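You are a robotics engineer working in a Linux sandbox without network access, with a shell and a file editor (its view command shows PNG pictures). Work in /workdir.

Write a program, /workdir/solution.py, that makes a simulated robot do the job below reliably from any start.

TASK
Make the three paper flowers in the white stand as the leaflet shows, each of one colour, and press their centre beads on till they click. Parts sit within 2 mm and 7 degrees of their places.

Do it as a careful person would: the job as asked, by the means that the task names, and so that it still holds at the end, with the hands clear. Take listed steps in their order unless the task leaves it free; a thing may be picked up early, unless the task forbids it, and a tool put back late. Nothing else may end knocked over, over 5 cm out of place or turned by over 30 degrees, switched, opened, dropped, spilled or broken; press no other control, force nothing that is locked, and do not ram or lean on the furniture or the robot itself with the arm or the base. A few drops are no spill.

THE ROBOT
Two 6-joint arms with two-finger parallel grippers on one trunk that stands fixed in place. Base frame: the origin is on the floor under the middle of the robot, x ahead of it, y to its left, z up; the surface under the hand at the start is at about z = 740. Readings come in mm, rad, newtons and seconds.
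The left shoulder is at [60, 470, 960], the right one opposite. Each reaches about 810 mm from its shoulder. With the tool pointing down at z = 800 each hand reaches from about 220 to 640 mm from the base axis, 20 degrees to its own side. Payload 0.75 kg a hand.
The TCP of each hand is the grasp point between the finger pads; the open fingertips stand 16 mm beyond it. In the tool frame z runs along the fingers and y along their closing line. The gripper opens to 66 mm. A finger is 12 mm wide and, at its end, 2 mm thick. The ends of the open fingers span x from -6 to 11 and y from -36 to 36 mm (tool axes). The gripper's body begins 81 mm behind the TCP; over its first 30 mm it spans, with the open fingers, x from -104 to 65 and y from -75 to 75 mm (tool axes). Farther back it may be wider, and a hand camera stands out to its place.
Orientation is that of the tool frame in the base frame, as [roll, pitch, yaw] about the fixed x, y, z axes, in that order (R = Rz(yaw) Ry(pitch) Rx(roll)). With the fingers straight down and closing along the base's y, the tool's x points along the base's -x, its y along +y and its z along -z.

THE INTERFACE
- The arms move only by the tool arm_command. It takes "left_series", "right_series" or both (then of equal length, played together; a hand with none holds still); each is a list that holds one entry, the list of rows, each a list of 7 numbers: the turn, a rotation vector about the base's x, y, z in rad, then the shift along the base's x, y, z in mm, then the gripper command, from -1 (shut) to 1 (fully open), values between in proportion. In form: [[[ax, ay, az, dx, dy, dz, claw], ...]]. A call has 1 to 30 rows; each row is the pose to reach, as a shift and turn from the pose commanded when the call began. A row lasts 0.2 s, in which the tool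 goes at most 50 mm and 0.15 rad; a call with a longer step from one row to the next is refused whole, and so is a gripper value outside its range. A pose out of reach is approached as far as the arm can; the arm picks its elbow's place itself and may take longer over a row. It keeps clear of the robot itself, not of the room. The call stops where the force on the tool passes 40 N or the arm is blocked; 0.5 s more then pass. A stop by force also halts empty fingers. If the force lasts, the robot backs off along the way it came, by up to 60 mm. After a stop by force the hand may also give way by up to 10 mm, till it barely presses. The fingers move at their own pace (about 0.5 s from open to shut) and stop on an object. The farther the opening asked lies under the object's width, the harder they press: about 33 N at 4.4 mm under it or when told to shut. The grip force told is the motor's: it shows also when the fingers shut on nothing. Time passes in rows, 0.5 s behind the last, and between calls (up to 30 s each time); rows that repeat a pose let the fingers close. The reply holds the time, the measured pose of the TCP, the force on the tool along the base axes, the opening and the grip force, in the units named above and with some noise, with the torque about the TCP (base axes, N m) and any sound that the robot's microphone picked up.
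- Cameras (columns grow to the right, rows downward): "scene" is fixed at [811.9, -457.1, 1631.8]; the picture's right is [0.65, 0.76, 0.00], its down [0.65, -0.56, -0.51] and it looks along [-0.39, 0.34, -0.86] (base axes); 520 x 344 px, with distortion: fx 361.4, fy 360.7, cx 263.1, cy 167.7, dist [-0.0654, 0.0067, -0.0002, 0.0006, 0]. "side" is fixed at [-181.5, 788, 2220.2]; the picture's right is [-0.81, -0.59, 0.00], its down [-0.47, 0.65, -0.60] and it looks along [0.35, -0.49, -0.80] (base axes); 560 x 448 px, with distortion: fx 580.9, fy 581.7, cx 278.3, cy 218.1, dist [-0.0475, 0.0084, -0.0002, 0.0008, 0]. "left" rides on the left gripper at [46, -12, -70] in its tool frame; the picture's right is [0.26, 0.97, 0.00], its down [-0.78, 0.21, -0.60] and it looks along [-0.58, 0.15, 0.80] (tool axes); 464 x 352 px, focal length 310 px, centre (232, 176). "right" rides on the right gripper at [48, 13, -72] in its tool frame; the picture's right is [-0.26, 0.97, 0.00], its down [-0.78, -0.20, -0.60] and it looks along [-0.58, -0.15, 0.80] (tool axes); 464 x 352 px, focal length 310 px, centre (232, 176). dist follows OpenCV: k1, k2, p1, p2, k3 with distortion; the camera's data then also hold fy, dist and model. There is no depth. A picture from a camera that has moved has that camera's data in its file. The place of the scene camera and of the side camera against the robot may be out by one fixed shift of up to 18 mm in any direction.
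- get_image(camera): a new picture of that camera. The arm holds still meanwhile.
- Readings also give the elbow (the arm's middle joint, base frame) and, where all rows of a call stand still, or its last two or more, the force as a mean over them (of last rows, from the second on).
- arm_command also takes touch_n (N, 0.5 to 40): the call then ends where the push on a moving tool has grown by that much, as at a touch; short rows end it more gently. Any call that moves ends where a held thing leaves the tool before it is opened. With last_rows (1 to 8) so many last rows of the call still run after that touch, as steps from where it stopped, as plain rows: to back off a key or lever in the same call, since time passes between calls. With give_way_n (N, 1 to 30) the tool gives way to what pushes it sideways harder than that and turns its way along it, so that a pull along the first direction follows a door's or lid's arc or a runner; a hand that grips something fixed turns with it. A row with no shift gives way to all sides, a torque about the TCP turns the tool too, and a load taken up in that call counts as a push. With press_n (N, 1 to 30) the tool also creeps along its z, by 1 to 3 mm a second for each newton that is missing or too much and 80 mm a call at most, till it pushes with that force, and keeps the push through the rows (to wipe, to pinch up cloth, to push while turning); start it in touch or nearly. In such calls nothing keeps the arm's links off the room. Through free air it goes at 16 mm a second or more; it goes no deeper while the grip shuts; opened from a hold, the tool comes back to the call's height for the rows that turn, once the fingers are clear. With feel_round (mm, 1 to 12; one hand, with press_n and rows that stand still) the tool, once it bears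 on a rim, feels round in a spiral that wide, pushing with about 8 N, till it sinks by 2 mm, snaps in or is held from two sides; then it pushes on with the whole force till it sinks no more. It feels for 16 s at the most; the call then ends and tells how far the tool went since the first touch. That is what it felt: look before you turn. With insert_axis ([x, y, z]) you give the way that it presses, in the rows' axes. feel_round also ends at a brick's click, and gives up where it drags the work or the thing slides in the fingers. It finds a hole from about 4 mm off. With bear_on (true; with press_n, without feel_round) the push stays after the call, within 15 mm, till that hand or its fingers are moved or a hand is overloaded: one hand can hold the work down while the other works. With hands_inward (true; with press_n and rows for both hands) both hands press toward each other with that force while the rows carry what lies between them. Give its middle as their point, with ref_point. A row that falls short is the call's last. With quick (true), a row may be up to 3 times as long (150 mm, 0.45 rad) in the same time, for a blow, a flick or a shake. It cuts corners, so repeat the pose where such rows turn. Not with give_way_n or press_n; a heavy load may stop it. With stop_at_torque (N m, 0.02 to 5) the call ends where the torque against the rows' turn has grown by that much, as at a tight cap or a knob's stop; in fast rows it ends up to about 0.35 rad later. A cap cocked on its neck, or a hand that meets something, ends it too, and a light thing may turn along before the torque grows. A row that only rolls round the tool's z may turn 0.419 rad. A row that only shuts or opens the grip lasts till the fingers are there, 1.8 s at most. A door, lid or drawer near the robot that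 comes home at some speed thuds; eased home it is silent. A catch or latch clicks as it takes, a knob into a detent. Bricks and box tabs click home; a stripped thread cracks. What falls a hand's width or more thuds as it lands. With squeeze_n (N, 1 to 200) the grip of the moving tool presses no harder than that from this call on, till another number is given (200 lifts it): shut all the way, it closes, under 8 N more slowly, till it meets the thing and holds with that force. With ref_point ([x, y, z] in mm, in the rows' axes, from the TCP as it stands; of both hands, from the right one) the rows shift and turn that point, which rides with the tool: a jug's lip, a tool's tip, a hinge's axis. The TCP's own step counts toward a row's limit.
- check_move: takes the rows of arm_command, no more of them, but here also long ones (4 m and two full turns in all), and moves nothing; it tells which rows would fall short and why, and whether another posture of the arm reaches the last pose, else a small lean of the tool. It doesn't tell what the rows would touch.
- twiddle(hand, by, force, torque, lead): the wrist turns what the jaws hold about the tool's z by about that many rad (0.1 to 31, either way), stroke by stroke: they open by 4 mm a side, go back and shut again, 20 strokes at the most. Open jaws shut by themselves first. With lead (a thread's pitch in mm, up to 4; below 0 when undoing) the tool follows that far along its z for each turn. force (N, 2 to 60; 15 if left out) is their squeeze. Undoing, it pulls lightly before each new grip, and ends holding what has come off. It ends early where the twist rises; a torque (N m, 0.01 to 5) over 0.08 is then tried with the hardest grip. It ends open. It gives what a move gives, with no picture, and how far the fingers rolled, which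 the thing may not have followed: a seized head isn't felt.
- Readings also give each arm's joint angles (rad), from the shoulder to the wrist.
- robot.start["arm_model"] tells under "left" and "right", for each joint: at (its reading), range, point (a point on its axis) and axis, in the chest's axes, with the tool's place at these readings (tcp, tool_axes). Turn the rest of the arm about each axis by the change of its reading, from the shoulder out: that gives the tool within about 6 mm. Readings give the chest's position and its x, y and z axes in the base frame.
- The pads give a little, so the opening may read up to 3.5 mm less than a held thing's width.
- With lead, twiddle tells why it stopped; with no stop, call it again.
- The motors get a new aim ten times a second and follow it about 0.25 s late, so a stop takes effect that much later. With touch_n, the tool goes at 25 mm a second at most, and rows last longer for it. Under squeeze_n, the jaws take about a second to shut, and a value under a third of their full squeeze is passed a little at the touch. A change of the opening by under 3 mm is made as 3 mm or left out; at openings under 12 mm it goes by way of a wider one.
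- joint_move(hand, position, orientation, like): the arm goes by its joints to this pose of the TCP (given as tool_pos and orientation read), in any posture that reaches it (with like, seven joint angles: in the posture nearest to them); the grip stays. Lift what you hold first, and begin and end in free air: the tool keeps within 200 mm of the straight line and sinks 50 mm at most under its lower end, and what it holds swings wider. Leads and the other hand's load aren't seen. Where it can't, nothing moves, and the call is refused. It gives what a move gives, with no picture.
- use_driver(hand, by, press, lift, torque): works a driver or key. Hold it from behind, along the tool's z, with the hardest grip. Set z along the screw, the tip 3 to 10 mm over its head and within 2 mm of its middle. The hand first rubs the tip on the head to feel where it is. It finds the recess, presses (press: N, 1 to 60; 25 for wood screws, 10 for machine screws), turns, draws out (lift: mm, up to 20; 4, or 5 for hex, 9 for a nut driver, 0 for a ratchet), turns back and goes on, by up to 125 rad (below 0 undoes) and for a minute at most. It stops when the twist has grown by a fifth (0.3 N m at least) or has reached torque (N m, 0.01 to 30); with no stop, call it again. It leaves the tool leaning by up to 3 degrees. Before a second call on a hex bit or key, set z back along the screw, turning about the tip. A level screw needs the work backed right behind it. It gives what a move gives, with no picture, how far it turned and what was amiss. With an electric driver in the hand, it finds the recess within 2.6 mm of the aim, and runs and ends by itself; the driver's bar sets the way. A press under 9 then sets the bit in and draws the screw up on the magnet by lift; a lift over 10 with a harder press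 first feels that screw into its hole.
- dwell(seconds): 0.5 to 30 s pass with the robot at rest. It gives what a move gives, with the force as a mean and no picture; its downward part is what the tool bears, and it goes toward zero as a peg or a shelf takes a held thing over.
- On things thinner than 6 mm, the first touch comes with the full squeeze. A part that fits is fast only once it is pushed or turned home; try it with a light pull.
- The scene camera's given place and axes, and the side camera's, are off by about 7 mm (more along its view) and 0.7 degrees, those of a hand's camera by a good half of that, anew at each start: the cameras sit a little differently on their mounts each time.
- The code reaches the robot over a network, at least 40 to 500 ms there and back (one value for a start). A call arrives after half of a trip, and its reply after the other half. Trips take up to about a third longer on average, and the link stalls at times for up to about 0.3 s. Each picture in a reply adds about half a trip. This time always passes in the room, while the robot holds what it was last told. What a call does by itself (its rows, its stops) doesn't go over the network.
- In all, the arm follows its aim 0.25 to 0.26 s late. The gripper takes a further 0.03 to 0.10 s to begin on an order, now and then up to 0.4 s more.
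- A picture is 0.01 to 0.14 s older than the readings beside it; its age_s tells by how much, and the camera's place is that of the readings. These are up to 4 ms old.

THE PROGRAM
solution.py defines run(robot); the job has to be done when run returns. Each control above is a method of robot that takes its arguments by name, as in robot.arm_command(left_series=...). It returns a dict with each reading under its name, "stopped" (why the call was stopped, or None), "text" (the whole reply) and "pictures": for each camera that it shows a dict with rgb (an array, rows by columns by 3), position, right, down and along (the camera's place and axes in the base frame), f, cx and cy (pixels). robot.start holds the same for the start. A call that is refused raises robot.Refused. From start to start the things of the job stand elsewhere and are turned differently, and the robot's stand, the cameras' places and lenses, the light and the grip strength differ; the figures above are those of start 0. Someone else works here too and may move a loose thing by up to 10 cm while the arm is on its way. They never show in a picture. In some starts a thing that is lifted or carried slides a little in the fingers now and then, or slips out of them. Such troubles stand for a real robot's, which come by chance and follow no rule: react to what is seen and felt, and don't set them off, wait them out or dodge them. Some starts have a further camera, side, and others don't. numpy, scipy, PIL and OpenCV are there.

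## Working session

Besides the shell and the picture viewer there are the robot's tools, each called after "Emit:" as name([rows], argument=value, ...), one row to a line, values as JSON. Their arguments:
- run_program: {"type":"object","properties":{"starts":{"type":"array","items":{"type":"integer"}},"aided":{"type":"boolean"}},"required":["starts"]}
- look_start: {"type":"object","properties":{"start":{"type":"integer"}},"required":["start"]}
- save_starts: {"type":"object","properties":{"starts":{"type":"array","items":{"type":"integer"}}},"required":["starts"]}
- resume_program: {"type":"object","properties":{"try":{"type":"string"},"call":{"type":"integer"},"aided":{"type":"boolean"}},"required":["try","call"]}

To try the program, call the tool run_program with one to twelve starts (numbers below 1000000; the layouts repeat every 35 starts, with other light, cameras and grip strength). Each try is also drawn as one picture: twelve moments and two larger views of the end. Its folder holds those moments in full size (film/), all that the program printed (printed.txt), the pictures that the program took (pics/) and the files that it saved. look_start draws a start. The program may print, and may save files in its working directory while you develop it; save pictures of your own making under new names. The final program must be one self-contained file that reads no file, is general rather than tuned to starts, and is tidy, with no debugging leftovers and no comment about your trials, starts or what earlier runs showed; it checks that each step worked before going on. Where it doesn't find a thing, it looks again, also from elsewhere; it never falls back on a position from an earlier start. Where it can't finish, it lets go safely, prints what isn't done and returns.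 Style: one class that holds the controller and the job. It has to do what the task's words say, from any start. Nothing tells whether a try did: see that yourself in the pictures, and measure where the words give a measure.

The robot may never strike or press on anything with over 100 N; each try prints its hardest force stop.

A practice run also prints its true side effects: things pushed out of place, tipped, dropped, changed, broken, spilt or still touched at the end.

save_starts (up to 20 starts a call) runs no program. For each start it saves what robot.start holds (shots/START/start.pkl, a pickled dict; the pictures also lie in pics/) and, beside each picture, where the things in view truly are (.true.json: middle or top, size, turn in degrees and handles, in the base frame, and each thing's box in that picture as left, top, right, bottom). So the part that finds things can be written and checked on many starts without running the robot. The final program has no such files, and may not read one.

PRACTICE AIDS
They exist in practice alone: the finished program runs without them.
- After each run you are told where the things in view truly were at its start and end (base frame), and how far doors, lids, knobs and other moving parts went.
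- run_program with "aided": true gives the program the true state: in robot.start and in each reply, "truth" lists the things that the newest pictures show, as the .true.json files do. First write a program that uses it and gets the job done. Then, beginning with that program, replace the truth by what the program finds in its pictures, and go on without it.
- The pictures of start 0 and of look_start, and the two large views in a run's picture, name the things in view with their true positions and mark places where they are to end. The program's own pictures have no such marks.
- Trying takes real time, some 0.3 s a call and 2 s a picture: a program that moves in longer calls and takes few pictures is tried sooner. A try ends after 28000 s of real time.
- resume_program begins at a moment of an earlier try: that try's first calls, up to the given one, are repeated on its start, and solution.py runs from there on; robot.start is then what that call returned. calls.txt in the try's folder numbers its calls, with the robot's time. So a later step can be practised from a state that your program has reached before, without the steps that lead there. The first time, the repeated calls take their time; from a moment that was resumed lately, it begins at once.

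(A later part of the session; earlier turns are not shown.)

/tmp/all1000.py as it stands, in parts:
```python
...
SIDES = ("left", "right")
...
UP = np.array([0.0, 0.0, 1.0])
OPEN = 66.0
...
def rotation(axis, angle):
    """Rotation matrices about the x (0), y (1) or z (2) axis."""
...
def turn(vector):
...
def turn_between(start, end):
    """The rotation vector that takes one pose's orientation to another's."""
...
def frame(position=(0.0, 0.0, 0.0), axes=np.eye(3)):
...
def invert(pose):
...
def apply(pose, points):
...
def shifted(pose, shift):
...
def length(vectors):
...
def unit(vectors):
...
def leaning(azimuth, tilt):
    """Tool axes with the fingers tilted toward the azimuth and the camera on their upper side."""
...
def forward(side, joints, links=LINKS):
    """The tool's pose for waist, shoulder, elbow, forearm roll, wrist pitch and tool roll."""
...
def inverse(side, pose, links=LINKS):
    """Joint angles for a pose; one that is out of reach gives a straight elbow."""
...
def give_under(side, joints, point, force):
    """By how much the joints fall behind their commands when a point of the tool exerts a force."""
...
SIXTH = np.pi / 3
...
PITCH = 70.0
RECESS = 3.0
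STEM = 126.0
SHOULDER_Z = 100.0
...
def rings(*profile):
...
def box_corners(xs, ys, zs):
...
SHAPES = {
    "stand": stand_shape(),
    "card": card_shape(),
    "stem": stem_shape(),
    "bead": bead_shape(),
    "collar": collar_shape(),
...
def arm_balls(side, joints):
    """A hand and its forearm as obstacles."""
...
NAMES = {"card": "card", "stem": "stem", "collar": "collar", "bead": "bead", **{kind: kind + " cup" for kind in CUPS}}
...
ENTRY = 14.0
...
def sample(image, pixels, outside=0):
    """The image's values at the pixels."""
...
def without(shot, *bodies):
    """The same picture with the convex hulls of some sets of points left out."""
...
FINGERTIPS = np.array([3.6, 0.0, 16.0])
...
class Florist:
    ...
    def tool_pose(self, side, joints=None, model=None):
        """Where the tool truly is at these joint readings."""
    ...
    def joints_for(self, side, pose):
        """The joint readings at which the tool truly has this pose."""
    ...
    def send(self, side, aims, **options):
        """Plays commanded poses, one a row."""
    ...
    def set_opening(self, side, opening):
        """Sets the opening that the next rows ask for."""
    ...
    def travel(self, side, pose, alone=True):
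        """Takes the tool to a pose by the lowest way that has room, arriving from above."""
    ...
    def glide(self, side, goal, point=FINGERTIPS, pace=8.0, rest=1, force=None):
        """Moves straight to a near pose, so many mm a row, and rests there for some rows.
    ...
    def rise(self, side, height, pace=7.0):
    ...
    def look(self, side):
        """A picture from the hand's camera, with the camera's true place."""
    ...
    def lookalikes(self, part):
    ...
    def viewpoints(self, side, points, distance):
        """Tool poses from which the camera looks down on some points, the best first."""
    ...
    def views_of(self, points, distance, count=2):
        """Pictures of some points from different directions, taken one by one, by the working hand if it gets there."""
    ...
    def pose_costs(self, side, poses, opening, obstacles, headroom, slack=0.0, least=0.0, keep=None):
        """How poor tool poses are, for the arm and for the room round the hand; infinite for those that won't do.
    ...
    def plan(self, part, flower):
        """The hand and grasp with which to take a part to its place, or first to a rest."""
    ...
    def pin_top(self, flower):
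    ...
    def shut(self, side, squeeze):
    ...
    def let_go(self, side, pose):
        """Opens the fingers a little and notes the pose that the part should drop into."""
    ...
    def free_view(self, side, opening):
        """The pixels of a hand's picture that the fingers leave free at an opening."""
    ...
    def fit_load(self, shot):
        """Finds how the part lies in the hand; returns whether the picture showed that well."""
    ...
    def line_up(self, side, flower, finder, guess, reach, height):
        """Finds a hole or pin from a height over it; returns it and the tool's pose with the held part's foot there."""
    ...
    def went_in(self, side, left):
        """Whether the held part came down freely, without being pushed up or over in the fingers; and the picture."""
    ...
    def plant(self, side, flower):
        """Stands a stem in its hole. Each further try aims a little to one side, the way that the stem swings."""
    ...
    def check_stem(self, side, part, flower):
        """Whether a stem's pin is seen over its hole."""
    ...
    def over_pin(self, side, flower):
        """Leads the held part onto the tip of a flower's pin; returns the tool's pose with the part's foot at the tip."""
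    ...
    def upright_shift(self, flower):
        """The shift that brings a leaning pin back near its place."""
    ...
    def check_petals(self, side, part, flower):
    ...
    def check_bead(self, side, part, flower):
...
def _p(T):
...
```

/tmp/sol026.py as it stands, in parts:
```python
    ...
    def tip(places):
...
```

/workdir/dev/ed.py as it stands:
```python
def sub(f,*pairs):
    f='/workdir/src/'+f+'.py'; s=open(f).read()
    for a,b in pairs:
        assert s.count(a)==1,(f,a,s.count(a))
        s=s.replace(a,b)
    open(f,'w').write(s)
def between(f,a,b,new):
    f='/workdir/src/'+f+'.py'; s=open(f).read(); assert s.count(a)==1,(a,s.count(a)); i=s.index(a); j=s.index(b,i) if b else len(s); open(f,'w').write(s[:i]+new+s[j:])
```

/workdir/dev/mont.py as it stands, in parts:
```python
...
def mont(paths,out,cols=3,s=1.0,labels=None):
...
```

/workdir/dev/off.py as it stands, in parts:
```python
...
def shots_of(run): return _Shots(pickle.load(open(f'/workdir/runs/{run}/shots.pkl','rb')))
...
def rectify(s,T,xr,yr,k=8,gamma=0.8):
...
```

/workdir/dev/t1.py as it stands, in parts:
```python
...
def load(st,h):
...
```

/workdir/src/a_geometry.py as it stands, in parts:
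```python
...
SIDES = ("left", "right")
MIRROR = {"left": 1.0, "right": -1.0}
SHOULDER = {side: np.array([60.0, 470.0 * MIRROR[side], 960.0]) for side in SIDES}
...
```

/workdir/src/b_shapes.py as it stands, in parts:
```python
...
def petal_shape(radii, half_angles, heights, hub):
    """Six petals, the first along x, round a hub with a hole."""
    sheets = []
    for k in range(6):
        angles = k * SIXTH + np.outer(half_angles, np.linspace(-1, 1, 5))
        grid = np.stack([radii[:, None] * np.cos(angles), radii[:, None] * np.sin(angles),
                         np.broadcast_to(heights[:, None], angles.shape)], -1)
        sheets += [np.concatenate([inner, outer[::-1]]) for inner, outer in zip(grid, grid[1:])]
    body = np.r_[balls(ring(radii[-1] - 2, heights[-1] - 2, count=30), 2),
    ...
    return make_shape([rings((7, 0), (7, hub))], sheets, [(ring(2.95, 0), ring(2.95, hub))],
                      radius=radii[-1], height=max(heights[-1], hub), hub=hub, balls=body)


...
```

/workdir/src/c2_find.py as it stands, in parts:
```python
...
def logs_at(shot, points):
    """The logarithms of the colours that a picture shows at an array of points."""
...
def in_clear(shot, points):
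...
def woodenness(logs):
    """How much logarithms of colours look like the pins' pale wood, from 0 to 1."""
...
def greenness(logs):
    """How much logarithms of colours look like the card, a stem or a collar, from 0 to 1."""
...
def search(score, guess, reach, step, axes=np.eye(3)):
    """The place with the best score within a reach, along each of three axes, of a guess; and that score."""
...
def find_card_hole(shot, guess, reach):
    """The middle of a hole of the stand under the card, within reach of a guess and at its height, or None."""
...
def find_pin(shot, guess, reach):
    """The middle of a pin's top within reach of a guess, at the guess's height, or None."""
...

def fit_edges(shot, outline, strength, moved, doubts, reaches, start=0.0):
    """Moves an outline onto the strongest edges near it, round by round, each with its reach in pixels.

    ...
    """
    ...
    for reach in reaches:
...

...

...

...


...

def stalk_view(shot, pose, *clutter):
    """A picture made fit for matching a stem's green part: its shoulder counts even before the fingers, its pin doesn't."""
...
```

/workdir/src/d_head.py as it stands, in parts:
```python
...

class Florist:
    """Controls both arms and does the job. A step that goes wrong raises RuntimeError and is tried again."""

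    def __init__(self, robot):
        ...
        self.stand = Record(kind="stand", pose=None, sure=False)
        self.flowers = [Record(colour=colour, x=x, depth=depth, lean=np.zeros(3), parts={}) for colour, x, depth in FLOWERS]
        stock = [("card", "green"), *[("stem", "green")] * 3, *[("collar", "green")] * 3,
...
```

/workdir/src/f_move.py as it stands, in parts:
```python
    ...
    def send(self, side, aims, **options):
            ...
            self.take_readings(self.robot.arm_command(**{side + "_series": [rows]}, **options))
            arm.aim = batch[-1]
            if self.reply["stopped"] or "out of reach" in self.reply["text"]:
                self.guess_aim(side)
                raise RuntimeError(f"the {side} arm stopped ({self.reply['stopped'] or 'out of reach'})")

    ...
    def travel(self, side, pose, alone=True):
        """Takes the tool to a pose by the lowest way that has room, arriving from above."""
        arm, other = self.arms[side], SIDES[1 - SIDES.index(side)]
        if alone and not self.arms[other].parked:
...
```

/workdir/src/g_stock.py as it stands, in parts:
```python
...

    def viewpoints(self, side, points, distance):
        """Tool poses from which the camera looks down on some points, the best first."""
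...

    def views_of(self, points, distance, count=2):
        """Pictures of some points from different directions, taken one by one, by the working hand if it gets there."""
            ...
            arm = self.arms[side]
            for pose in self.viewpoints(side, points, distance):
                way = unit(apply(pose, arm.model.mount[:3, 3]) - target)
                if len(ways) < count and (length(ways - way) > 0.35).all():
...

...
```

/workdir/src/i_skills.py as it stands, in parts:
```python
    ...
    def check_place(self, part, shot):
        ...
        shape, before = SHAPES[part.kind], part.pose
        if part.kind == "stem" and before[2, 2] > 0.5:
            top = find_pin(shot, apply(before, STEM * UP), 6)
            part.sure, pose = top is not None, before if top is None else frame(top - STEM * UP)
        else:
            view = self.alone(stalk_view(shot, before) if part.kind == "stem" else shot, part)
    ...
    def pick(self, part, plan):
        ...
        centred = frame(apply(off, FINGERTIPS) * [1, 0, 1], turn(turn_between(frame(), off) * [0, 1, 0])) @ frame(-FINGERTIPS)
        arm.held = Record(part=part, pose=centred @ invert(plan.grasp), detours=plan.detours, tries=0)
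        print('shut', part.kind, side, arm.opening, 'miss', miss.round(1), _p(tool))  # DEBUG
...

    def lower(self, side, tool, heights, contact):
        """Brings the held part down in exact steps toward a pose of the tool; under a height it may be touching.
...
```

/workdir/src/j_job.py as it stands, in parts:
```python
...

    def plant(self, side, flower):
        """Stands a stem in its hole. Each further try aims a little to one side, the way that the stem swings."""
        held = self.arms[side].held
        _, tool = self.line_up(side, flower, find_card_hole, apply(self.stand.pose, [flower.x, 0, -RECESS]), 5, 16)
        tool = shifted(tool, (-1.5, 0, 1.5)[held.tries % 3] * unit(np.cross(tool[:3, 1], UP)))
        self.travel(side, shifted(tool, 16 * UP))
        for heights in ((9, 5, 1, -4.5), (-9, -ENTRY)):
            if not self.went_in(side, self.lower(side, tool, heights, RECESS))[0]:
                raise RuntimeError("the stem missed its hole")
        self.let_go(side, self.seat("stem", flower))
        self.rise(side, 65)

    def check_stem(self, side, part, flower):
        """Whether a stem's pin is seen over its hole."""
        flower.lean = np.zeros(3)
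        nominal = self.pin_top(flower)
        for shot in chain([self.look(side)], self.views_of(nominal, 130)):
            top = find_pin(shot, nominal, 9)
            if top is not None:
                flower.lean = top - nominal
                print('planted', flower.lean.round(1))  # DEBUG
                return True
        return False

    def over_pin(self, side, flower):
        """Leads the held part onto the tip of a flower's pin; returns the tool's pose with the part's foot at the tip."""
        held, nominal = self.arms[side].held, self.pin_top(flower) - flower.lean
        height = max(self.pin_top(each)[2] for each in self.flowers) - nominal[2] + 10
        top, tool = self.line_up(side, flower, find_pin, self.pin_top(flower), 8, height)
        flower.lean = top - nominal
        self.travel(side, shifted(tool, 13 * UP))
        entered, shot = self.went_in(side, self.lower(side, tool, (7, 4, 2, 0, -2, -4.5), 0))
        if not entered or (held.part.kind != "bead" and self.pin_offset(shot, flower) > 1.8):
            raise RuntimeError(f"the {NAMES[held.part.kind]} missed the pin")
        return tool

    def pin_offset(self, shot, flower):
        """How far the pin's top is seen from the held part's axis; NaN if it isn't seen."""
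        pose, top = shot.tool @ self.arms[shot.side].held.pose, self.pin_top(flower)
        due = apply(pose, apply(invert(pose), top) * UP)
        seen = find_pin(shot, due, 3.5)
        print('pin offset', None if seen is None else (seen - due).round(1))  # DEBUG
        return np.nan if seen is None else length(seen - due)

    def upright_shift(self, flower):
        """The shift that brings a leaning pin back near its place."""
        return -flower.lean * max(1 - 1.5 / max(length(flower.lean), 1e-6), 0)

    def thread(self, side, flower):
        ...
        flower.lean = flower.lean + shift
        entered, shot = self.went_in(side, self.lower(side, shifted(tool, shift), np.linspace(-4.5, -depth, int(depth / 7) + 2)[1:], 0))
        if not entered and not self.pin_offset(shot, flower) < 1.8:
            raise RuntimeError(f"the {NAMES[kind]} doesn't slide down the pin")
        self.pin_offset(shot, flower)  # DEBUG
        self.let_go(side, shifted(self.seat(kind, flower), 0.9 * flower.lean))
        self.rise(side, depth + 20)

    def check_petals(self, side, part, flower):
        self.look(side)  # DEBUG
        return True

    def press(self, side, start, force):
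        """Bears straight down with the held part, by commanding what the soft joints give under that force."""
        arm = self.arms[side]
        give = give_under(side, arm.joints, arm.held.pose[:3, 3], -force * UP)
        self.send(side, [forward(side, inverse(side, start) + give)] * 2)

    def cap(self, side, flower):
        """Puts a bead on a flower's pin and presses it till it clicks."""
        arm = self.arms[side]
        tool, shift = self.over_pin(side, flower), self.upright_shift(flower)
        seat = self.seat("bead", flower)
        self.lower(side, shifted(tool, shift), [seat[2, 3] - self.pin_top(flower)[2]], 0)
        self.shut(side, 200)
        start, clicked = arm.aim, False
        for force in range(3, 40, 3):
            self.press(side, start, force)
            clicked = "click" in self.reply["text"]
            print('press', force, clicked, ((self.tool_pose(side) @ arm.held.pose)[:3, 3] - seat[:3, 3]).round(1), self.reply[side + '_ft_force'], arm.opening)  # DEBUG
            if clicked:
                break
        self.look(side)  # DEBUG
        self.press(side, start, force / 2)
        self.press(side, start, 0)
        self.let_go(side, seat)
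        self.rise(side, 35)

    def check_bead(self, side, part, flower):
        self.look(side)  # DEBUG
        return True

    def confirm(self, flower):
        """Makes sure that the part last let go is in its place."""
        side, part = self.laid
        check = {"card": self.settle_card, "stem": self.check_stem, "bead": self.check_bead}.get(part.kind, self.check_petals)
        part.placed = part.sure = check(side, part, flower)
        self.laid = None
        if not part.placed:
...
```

```bash
cd /workdir && cat > /tmp/e1.py <<'EOF'
exec(open('dev/ed.py').read())
sub('a_geometry',('''MIRROR = {''','''OTHER = {"left": "right", "right": "left"}
MIRROR = {'''))
sub('f_move',('self.arms[side], SIDES[1 - SIDES.index(side)]','self.arms[side], OTHER[side]'),
('''            arm.aim = batch[-1]
''','''            arm.aim = batch[-1]
            if arm.held and "snap" in self.reply["text"]:
                arm.held.clicked = True
'''))
sub('c2_find',('''def fit_edges(''','''def find_pin_under(shot, pose, hub, guess):
    """The likeliest place of a pin's top, near a guess and at its height, by what the hole of a part over it shows."""
    eye, steps = shot.pose[:3, 3], np.arange(-2.4, 2.5, 0.3)
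    grid, seen_from = box_corners(steps, steps, [0]), apply(invert(pose), eye)
    upper = grid + (seen_from - grid) * hub / seen_from[2]
    spots = apply(pose, grid[np.maximum(length(grid), length(upper[:, :2])) < 2.45])
    if len(spots) < 40:
        return guess
    logs = logs_at(shot, spots[None])[0]
    tints = logs[:, ::2] - logs[:, 1:2]
    evidence = woodenness(logs) - np.clip((length(tints - [0.15, -0.27]) - 0.2) / 0.12, 0, 1)
    slants = (spots - eye)[:, :2] / (eye - spots)[:, 2:]
    shifts = box_corners(*[np.arange(-5, 5.1, 0.2)] * 2, [0])
    offsets = (guess + shifts)[:, None, :2] - spots[:, :2] - slants * (spots[:, 2:] - guess[2] + 0.7)
    depths = np.clip((offsets * slants).sum(-1) / (length(slants) ** 2 + 1e-6), 0, 10)
    top, side = (np.clip(5.5 - 2 * length(gaps), 0, 1) for gaps in (offsets, offsets - depths[..., None] * slants))
    likelihood = 0.1 * (0.4 * top + 0.6 * side) @ evidence - length(shifts) ** 2 / 4
    weights = np.exp(likelihood - likelihood.max())
    print('through', len(spots), evidence.mean().round(2), (weights @ shifts / weights.sum()).round(1))  # DEBUG
    return guess + weights @ shifts / weights.sum() if (evidence > 0.5).mean() > 0.06 else guess


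def find_spin(shot, kind, guess):
    """The pose of an upright cup or collar, near a guess, by the six slits round its hub; and how plain they are."""
    shape, angles = SHAPES[kind], np.radians(np.arange(360))
    radii = np.linspace(7.8, 6.5 + 0.42 * (shape.radius - 6.5), 5)[:, None]
    disc = np.dstack([radii * np.cos(angles), radii * np.sin(angles), np.interp(radii, *shape.profile) + 0 * angles])
    width = np.round(np.degrees(1.7 / radii[:, 0])).astype(int)
    best = 0.0, guess
    for shift in box_corners(*[np.linspace(-1.8, 1.8, 7)] * 2, [0]):
        points = apply(shifted(guess, shift), disc)
        logs, odd = logs_at(shot, points), 0.0
        for row, apart, clear in zip(logs, width, in_clear(shot, points)):
            before, after = (row - np.roll(row, sign * apart, 0) for sign in (1, -1))
            odd = odd + np.tanh(np.sqrt(np.maximum((before * after).sum(1), 0)) / 0.5) * clear / len(radii)
        comb = np.sort(odd.reshape(6, 60), 0)[1:].mean(0)
        crest = np.maximum(comb - 0.6 * comb.max(), 0)
        if comb.max() - np.median(comb) > best[0]:
            spin = np.angle(-crest @ np.exp(6j * angles[:60])) / 6
            best = comb.max() - np.median(comb), shifted(guess, shift) @ frame(axes=rotation(2, spin))
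    return best[::-1]


def fit_edges('''),
('''def stalk_view(''','''def find_swing(shot, guess, way):
    """By how much a stem's foot lies along a level way from a guessed pose, in a picture from the side; or None."""
    heights = np.linspace(3, 70, 32)[:, None]
    axis, across = apply(guess, heights * UP), unit(np.cross(guess[:3, 2], shot.pose[:3, 3] - guess[:3, 3]))

    def shaft(shifts):
        middles = axis + (shifts[..., :1] + (shifts[..., 1:2] - shifts[..., :1]) * heights / SHOULDER_Z) * way
        edges = []
        for outward in (across, -across):
            inner, outer = (logs_at(shot, middles + radius * outward) for radius in (2.6, 4.4))
            green = np.maximum(greenness(inner), greenness(logs_at(shot, middles)))
            edges.append((np.tanh(length(outer - inner) / 0.5) * green).mean(1))
        return np.sqrt(edges[0] * edges[1]) - 0.01 * shifts[:, 0, 1] ** 2

    shifts, score = search(shaft, np.zeros(3), (10, 3, 0), 0.4)
    print('shaft', shifts[:2].round(1), score.round(2))  # DEBUG
    return shifts[0] if score > 0.2 else None


def stalk_view('''))
sub('b_shapes',('''hub=hub, balls=body)''','''hub=hub, profile=(radii, heights), balls=body)'''))
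between('g_stock','    def viewpoints(','    def views_of(','''    def viewpoints(self, side, points, distance, tilts, obstacles):
        """Tool poses from which the camera looks at some points, and their costs. Tilts (degrees) map to costs."""
        arm = self.arms[side]
        axes = leaning(np.tile(np.arange(24) * np.pi / 12, len(tilts)), np.radians(np.repeat(list(tilts), 24)))
        eye = arm.model.mount[:3, 3]
        poses = frame(points.mean(0) - axes @ (eye + distance * unit(FINGERTIPS + [4, 0, 0] - eye)), axes)
        costs = self.pose_costs(side, poses, OPEN, obstacles, 10, least=12) + np.repeat(list(tilts.values()), 24)
        costs += 0.1 * length(self.joints_for(side, poses) - arm.joints)
        costs -= 3 * sample(self.free_view(side, OPEN), self.seen_from(side, poses, points)).mean(-1)
        return poses[np.isfinite(costs)], costs[np.isfinite(costs)]

''')
sub('g_stock',('''            for pose in self.viewpoints(side, points, distance):
''','''            poses, costs = self.viewpoints(side, points, distance, DOWNWARD, self.obstacles())
            for pose in poses[np.argsort(costs)]:
'''))
sub('d_head',('''

class Florist:''','''# The tool's tilts (degrees), with their costs, at which its camera looks down on a thing, or at it from the side.
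DOWNWARD = {28: 0, 20: 0.05, 36: 0.05, 44: 0.25, 52: 0.5, 60: 0.9, 5: 0.5}
SIDEWAYS = {-23: 0, -13: 0.3, -31: 0.3, 76: 0, 67: 0.3}


class Florist:'''))
sub('i_skills',
('''        if part.kind == "stem" and before[2, 2] > 0.5:
            top = find_pin(shot, apply(before, STEM * UP), 6)
            part.sure, pose = top is not None, before if top is None else frame(top - STEM * UP)
        else:''','''        top = find_pin(shot, apply(before, STEM * UP), 6) if part.kind == "stem" and before[2, 2] > 0.5 else None
        if top is not None:
            part.sure, pose = True, frame(top - STEM * UP)
        else:'''),
('detours=plan.detours, tries=0)','detours=plan.detours, tries=0, clicked=False)'),
('''    def lower(self,''','''    def upright_at(self, side, spot):
        """The tool's pose, turned as little as can be, with the held part upright and its foot at a spot."""
        grasp = self.arms[side].held.pose
        axes = (self.tool_pose(side) @ grasp)[:3, :3]
        return frame(spot, turn(np.cross(axes[:, 2], UP)) @ axes) @ invert(grasp)

    def post_watcher(self, side, hole, tried):
        """Brings the other hand to where it sees the held stem over a hole from the side, by none of the ways tried."""
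        watcher, arm, tool = OTHER[side], self.arms[side], self.tool_pose(side)
        busy = arm_balls(side, arm.joints)
        obstacles = np.r_[self.obstacles(), busy, busy + [0, 0, 60, 0]]
        poses, costs = map(np.concatenate, zip(*(
            self.viewpoints(watcher, hole + np.outer([0, 25, 50], UP), distance, SIDEWAYS, obstacles) for distance in (200, 260))))
        ways = (hole - apply(poses, self.arms[watcher].model.mount[:3, 3])) * [1, 1, 0]
        costs += length(ways) / 100 + 8 * (unit(ways) @ unit(np.cross(tool[:3, 1], UP))) ** 2
        for part in self.lookalikes(arm.held.part):
            if part.kind == "stem" and length((part.pose[:3, 3] - hole)[:2]) < 2.5 * PITCH:
                costs += 2 * (np.abs(np.cross(unit(ways), part.pose[:3, 3] - hole)[:, 2]) < 20)
        for way in tried:
            costs += 4 * (unit(ways) @ way > 0.97)
        if not len(costs):
            raise RuntimeError("the other hand has no view of the hole")
        tried.append(unit(ways)[np.argmin(costs)])
        print('watcher', _p(poses[np.argmin(costs)]), costs.min().round(1), ways[np.argmin(costs)].round())  # DEBUG
        self.set_opening(watcher, OPEN)
        self.travel(watcher, poses[np.argmin(costs)], alone=False)

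    def watch_stem(self, side, hole):
        """Corrects the held stem's swing, which its own hand can't see; returns whether the other hand's picture showed it."""
        held, tool, shot = self.arms[side].held, self.tool_pose(side), self.look(OTHER[side])
        pose = tool @ held.pose
        seen = find_card_hole(without(shot, apply(pose, rings((4.5, 0), (4.5, 60)))), hole, 7)
        if seen is None:
            return False
        shot.pose = shifted(shot.pose, hole - seen)
        way = unit((apply(pose, SHOULDER_Z * UP) - apply(tool, self.arms[side].model.mount[:3, 3])) * [1, 1, 0])
        swing = find_swing(shot, pose, way)
        print('watch', (seen - hole).round(1), way.round(2), (pose[:3, 3] - hole).round(1))  # DEBUG
        if swing is not None:
            held.pose = invert(tool) @ frame(pose[:3, 3] + swing * way, turn(np.cross(way, UP) * swing / SHOULDER_Z) @ pose[:3, :3])
        return swing is not None

    def lower(self,'''))
between('j_job','    def plant(','    def check_stem(','''    def plant(self, side, flower):
        """Stands a stem in its hole, while the other hand watches its foot."""
        hole, tool = self.line_up(side, flower, find_card_hole, apply(self.stand.pose, [flower.x, 0, -RECESS]), 5, 16)
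        self.travel(side, shifted(tool, 16 * UP))
        foot, tried, watched = self.arms[side].held.pose[:3, 3], [], False
        for _ in range(4):
            if not watched:
                self.post_watcher(side, hole, tried)
            self.fit_load(self.look(side))
            watched = self.watch_stem(side, hole)
            if watched:
                self.lower(side, self.upright_at(side, hole), [10], RECESS)
                self.watch_stem(side, hole)
                tool = self.upright_at(side, hole)
                left = self.lower(side, tool, (5.5, 1, -4.5), RECESS)
                self.look(OTHER[side])  # DEBUG
                if self.went_in(side, left)[0] and self.went_in(side, self.lower(side, tool, (-9, -ENTRY), RECESS))[0]:
                    self.let_go(side, self.seat("stem", flower))
                    self.rise(side, 65)
                    return
                print('peck missed')  # DEBUG
                self.glide(side, shifted(tool, 16 * UP), foot, 5.0, force=np.zeros(3))
        raise RuntimeError("the stem missed its hole")

''')
between('j_job','    def over_pin(','    def upright_shift(','''    def over_pin(self, side, flower):
        """Leads the held part onto the tip of a flower's pin; returns the tool's pose with the part's foot at the tip."""
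        held, nominal = self.arms[side].held, self.pin_top(flower) - flower.lean
        height = max(self.pin_top(each)[2] for each in self.flowers) - nominal[2] + 10
        top, tool = self.line_up(side, flower, find_pin, self.pin_top(flower), 8, height)
        self.travel(side, shifted(tool, 13 * UP))
        self.lower(side, tool, (7, 4), 0)
        if held.part.kind != "bead":
            shot = self.look(side)
            seen = find_pin_under(shot, shot.tool @ held.pose, SHAPES[held.part.kind].hub, top)
            top, tool = seen, shifted(tool, seen - top)
        flower.lean = top - nominal
        if not self.went_in(side, self.lower(side, tool, (2, 0, -2, -4.5), 0))[0]:
            raise RuntimeError(f"the {NAMES[held.part.kind]} missed the pin")
        return tool

    def pin_shows(self, side, flower):
        """Whether the pin's top is seen in or over the held part's hub."""
        shot = self.look(side)
        pose = shot.tool @ self.arms[side].held.pose
        return find_pin(shot, apply(pose, apply(invert(pose), self.pin_top(flower)) * UP), 4) is not None

''')
between('j_job','''        entered, shot = self.went_in(side, self.lower(side, shifted(tool, shift), np.linspace''','''        self.let_go(side, shifted(self.seat(kind''','''        self.lower(side, shifted(tool, shift), np.linspace(-4.5, -depth, int(depth / 7) + 2)[1:], 0)
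        if not self.pin_shows(side, flower):
            raise RuntimeError(f"the {NAMES[kind]} isn't on the pin")
''')
between('j_job','    def check_petals(','    def check_bead(','''    def check_petals(self, side, part, flower):
        shot = self.look(side)
        top = find_pin(shot, self.pin_top(flower), 9)
        if top is not None:
            flower.lean = top - self.pin_top(flower) + flower.lean
        seat = shifted(self.seat(part.kind, flower), 0.9 * flower.lean)
        pose, plainness = find_spin(shot, part.kind, seat)
        print('petals', part.kind, flower.colour, 'spin %.1f' % np.degrees(turn_between(seat, pose)[2]), 'plain %.2f' % plainness, (pose - seat)[:2, 3].round(1), flower.lean.round(1))  # DEBUG
        return True

    def press(self, side, start, spot, force):
        """Bears straight down on a spot with the held part, by commanding what the soft joints give under that force.

        Start is the command that goes with no force; it is returned corrected for how far the part has strayed.
        """
        arm, foot = self.arms[side], self.arms[side].held.pose[:3, 3]
        start = shifted(start, 0.9 * (spot - apply(self.tool_pose(side), foot)) * [1, 1, 0])
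        self.send(side, [forward(side, inverse(side, start) + give_under(side, arm.joints, foot, -force * UP))] * 2)
        print('press', force, arm.held.clicked, (apply(self.tool_pose(side), foot) - spot).round(1), self.reply[side + '_ft_force'], arm.opening)  # DEBUG
        return start

    def cap(self, side, flower):
        """Puts a bead on a flower's pin and presses it till it clicks."""
        arm = self.arms[side]
        tool, shift = self.over_pin(side, flower), self.upright_shift(flower)
        flower.lean = flower.lean + shift
        seat = shifted(self.seat("bead", flower), flower.lean)
        self.lower(side, shifted(tool, shift), [seat[2, 3] - self.pin_top(flower)[2]], 0)
        self.shut(side, 200)
        held, start, force = arm.held, arm.aim, 0
        try:
            while not held.clicked and force < 30:
                force += 2
                start = self.press(side, start, seat[:3, 3], force)
            for force in np.linspace(force, 0, force // 4 + 2)[1:]:
                start = self.press(side, start, seat[:3, 3], force)
            self.look(side)  # DEBUG
        finally:
            flower.clicked = held.clicked
            self.let_go(side, seat)
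        self.rise(side, 35)

''')
sub('j_job',('''        self.look(side)  # DEBUG
        return True

    def confirm''','''        self.look(side)  # DEBUG
        print('bead clicked', flower.clicked)  # DEBUG
        return True

    def confirm'''))
sub('d_head',('lean=np.zeros(3), parts={}) for','lean=np.zeros(3), parts={}, clicked=False)\n                        for'))
EOF
python3 /tmp/e1.py; cat > dev/p6.py <<'EOF'
exec(open('/workdir/dev/off.py').read())
import io,contextlib,re
out=[];lab=[]
for st in (0,3,5,6,7,9,12,26):
    run='026_start%d'%st; S=shots_of(run); tr=open(f'runs/{run}/trace.txt').read().split('\n'); marks=pickle.load(open(f'runs/{run}/marks.pkl','rb'))
    for l in tr:
        m=re.match(r'== call (\d+) t \d+ (\w+) (\w+)',l)
        if m: cur=(int(m[1]),m[2],m[3])
        m=re.match(r'   pic (\d+) call \d+ \w+ check_petals',l)
        if m:
            F=Florist.__new__(Florist); F.__dict__=pickle.loads(marks[cur[0]]); fl=[f for f in F.flowers if f.colour==cur[2]][0]; s=S[int(m[1])]; F.look=lambda side:s
            with contextlib.redirect_stdout(io.StringIO()) as f: t=time.time(); F.check_petals('left',Record(kind=cur[1]),fl)
            o=f.getvalue().split(); seat=shifted(F.seat(cur[1],fl),.9*fl.lean); T=frame(seat[:3,3]+3*UP+(3*UP if cur[1]=='collar' else 0),F.stand.pose[:3,:3])
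            im=rectify(s,T,(-22,22),(-22,22),4.7); pose,_=find_spin(s,cur[1],seat)
            for k in range(6):
                q=apply(invert(T)@pose,[[r*np.cos((k+.5)*SIXTH),r*np.sin((k+.5)*SIXTH),0] for r in (14,21)]); cv2.polylines(im,[np.round((q[:,:2]+22)*4.7).astype(np.int32)],False,(255,255,0),1)
            out.append(im); lab.append('%d:%s %s %s p%s'%(st,m[1],o[7],o[9],o[2]))
mont(out,'view/a.png',9,1,lab); print(time.time()-t)
EOF
python3 dev/p6.py
```

```text
0.1614236831665039
```

View /workdir/view/a.png

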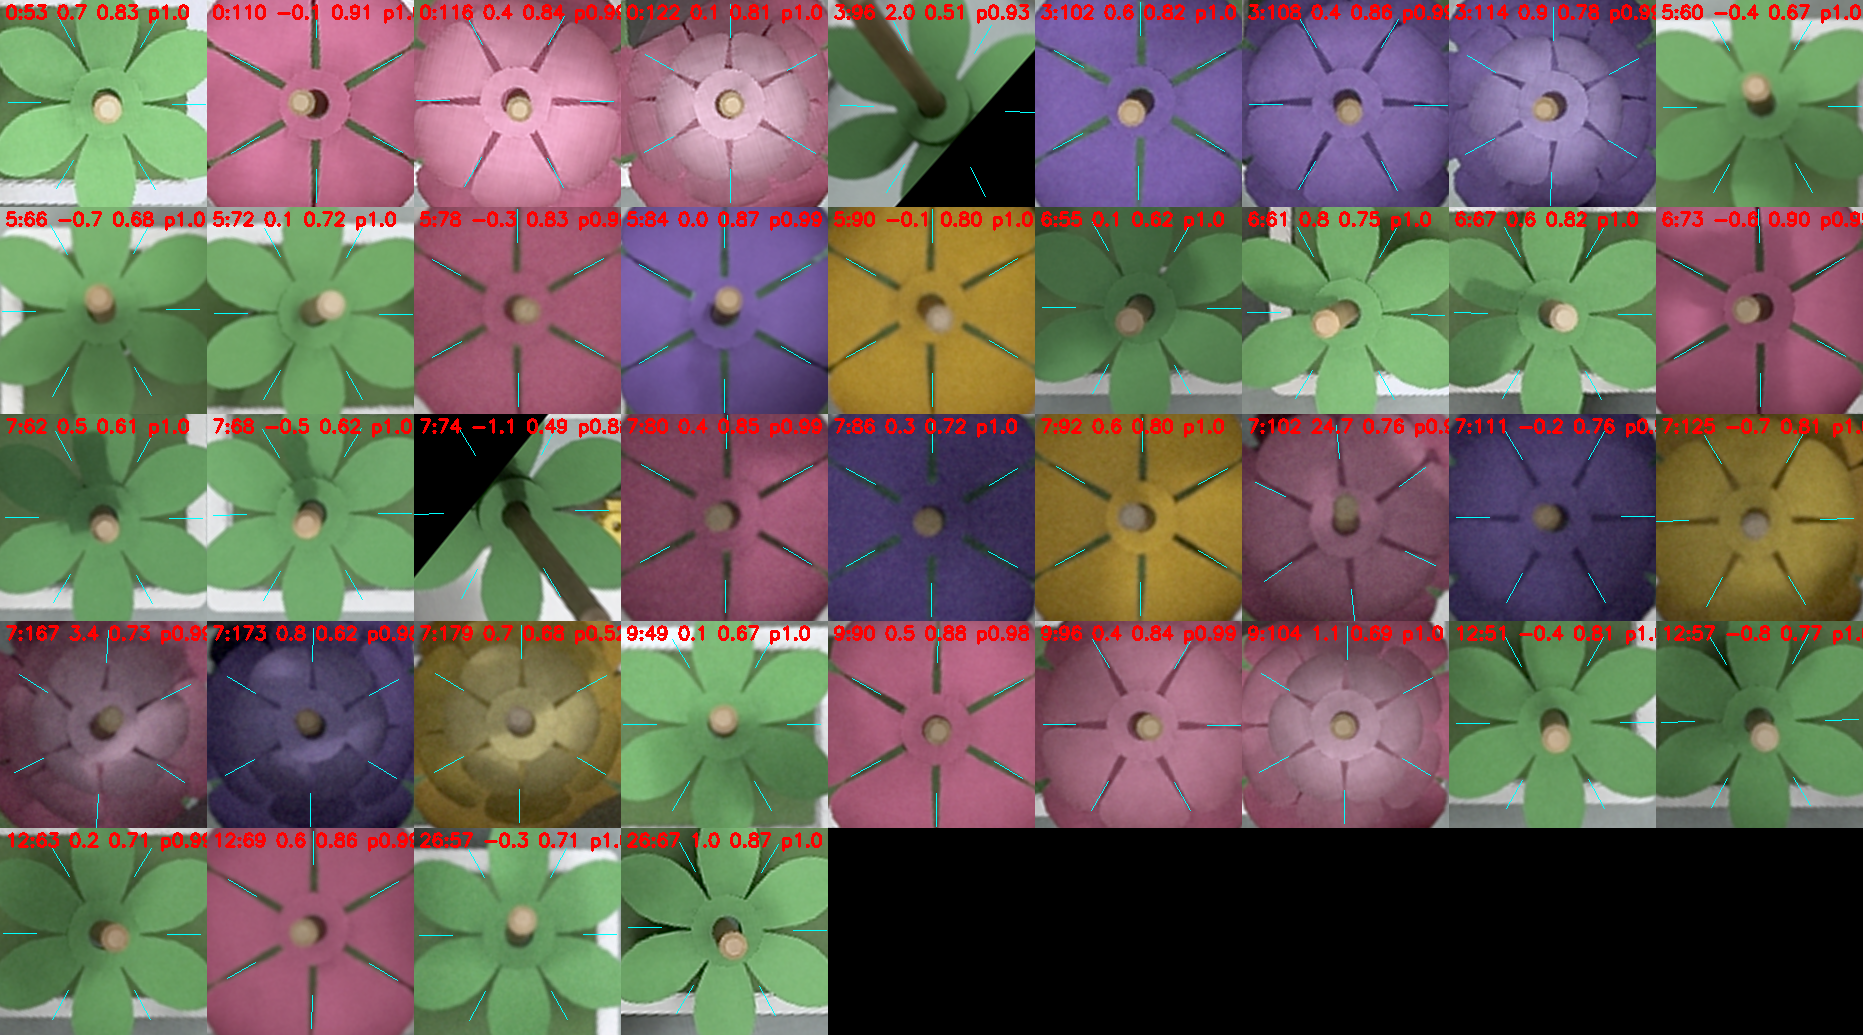

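```bash
cd /workdir; ls; wc -l src/*.py; cat dev/mk.sh; cat dev/full.py
```

```text
__pycache__
dev
pics
runs
shots
solution.py
src
src_old1
src_old2
src_old3
src_old4
start0
states
view
   198 src/a_geometry.py
   254 src/b_shapes.py
   214 src/c1_vision.py
   485 src/c2_find.py
    47 src/d_head.py
   148 src/e_calib.py
   229 src/f_move.py
   173 src/g_stock.py
   154 src/h_plan.py
   308 src/i_skills.py
   257 src/j_job.py
     4 src/z_run.py
  2471 total
#!/bin/bash
cd /workdir; cat src/[a-y]*.py dev/rec.py "$@" > solution.py; python3 -m py_compile solution.py
def run(robot):
    _work(Florist(_Rec(robot)))
```

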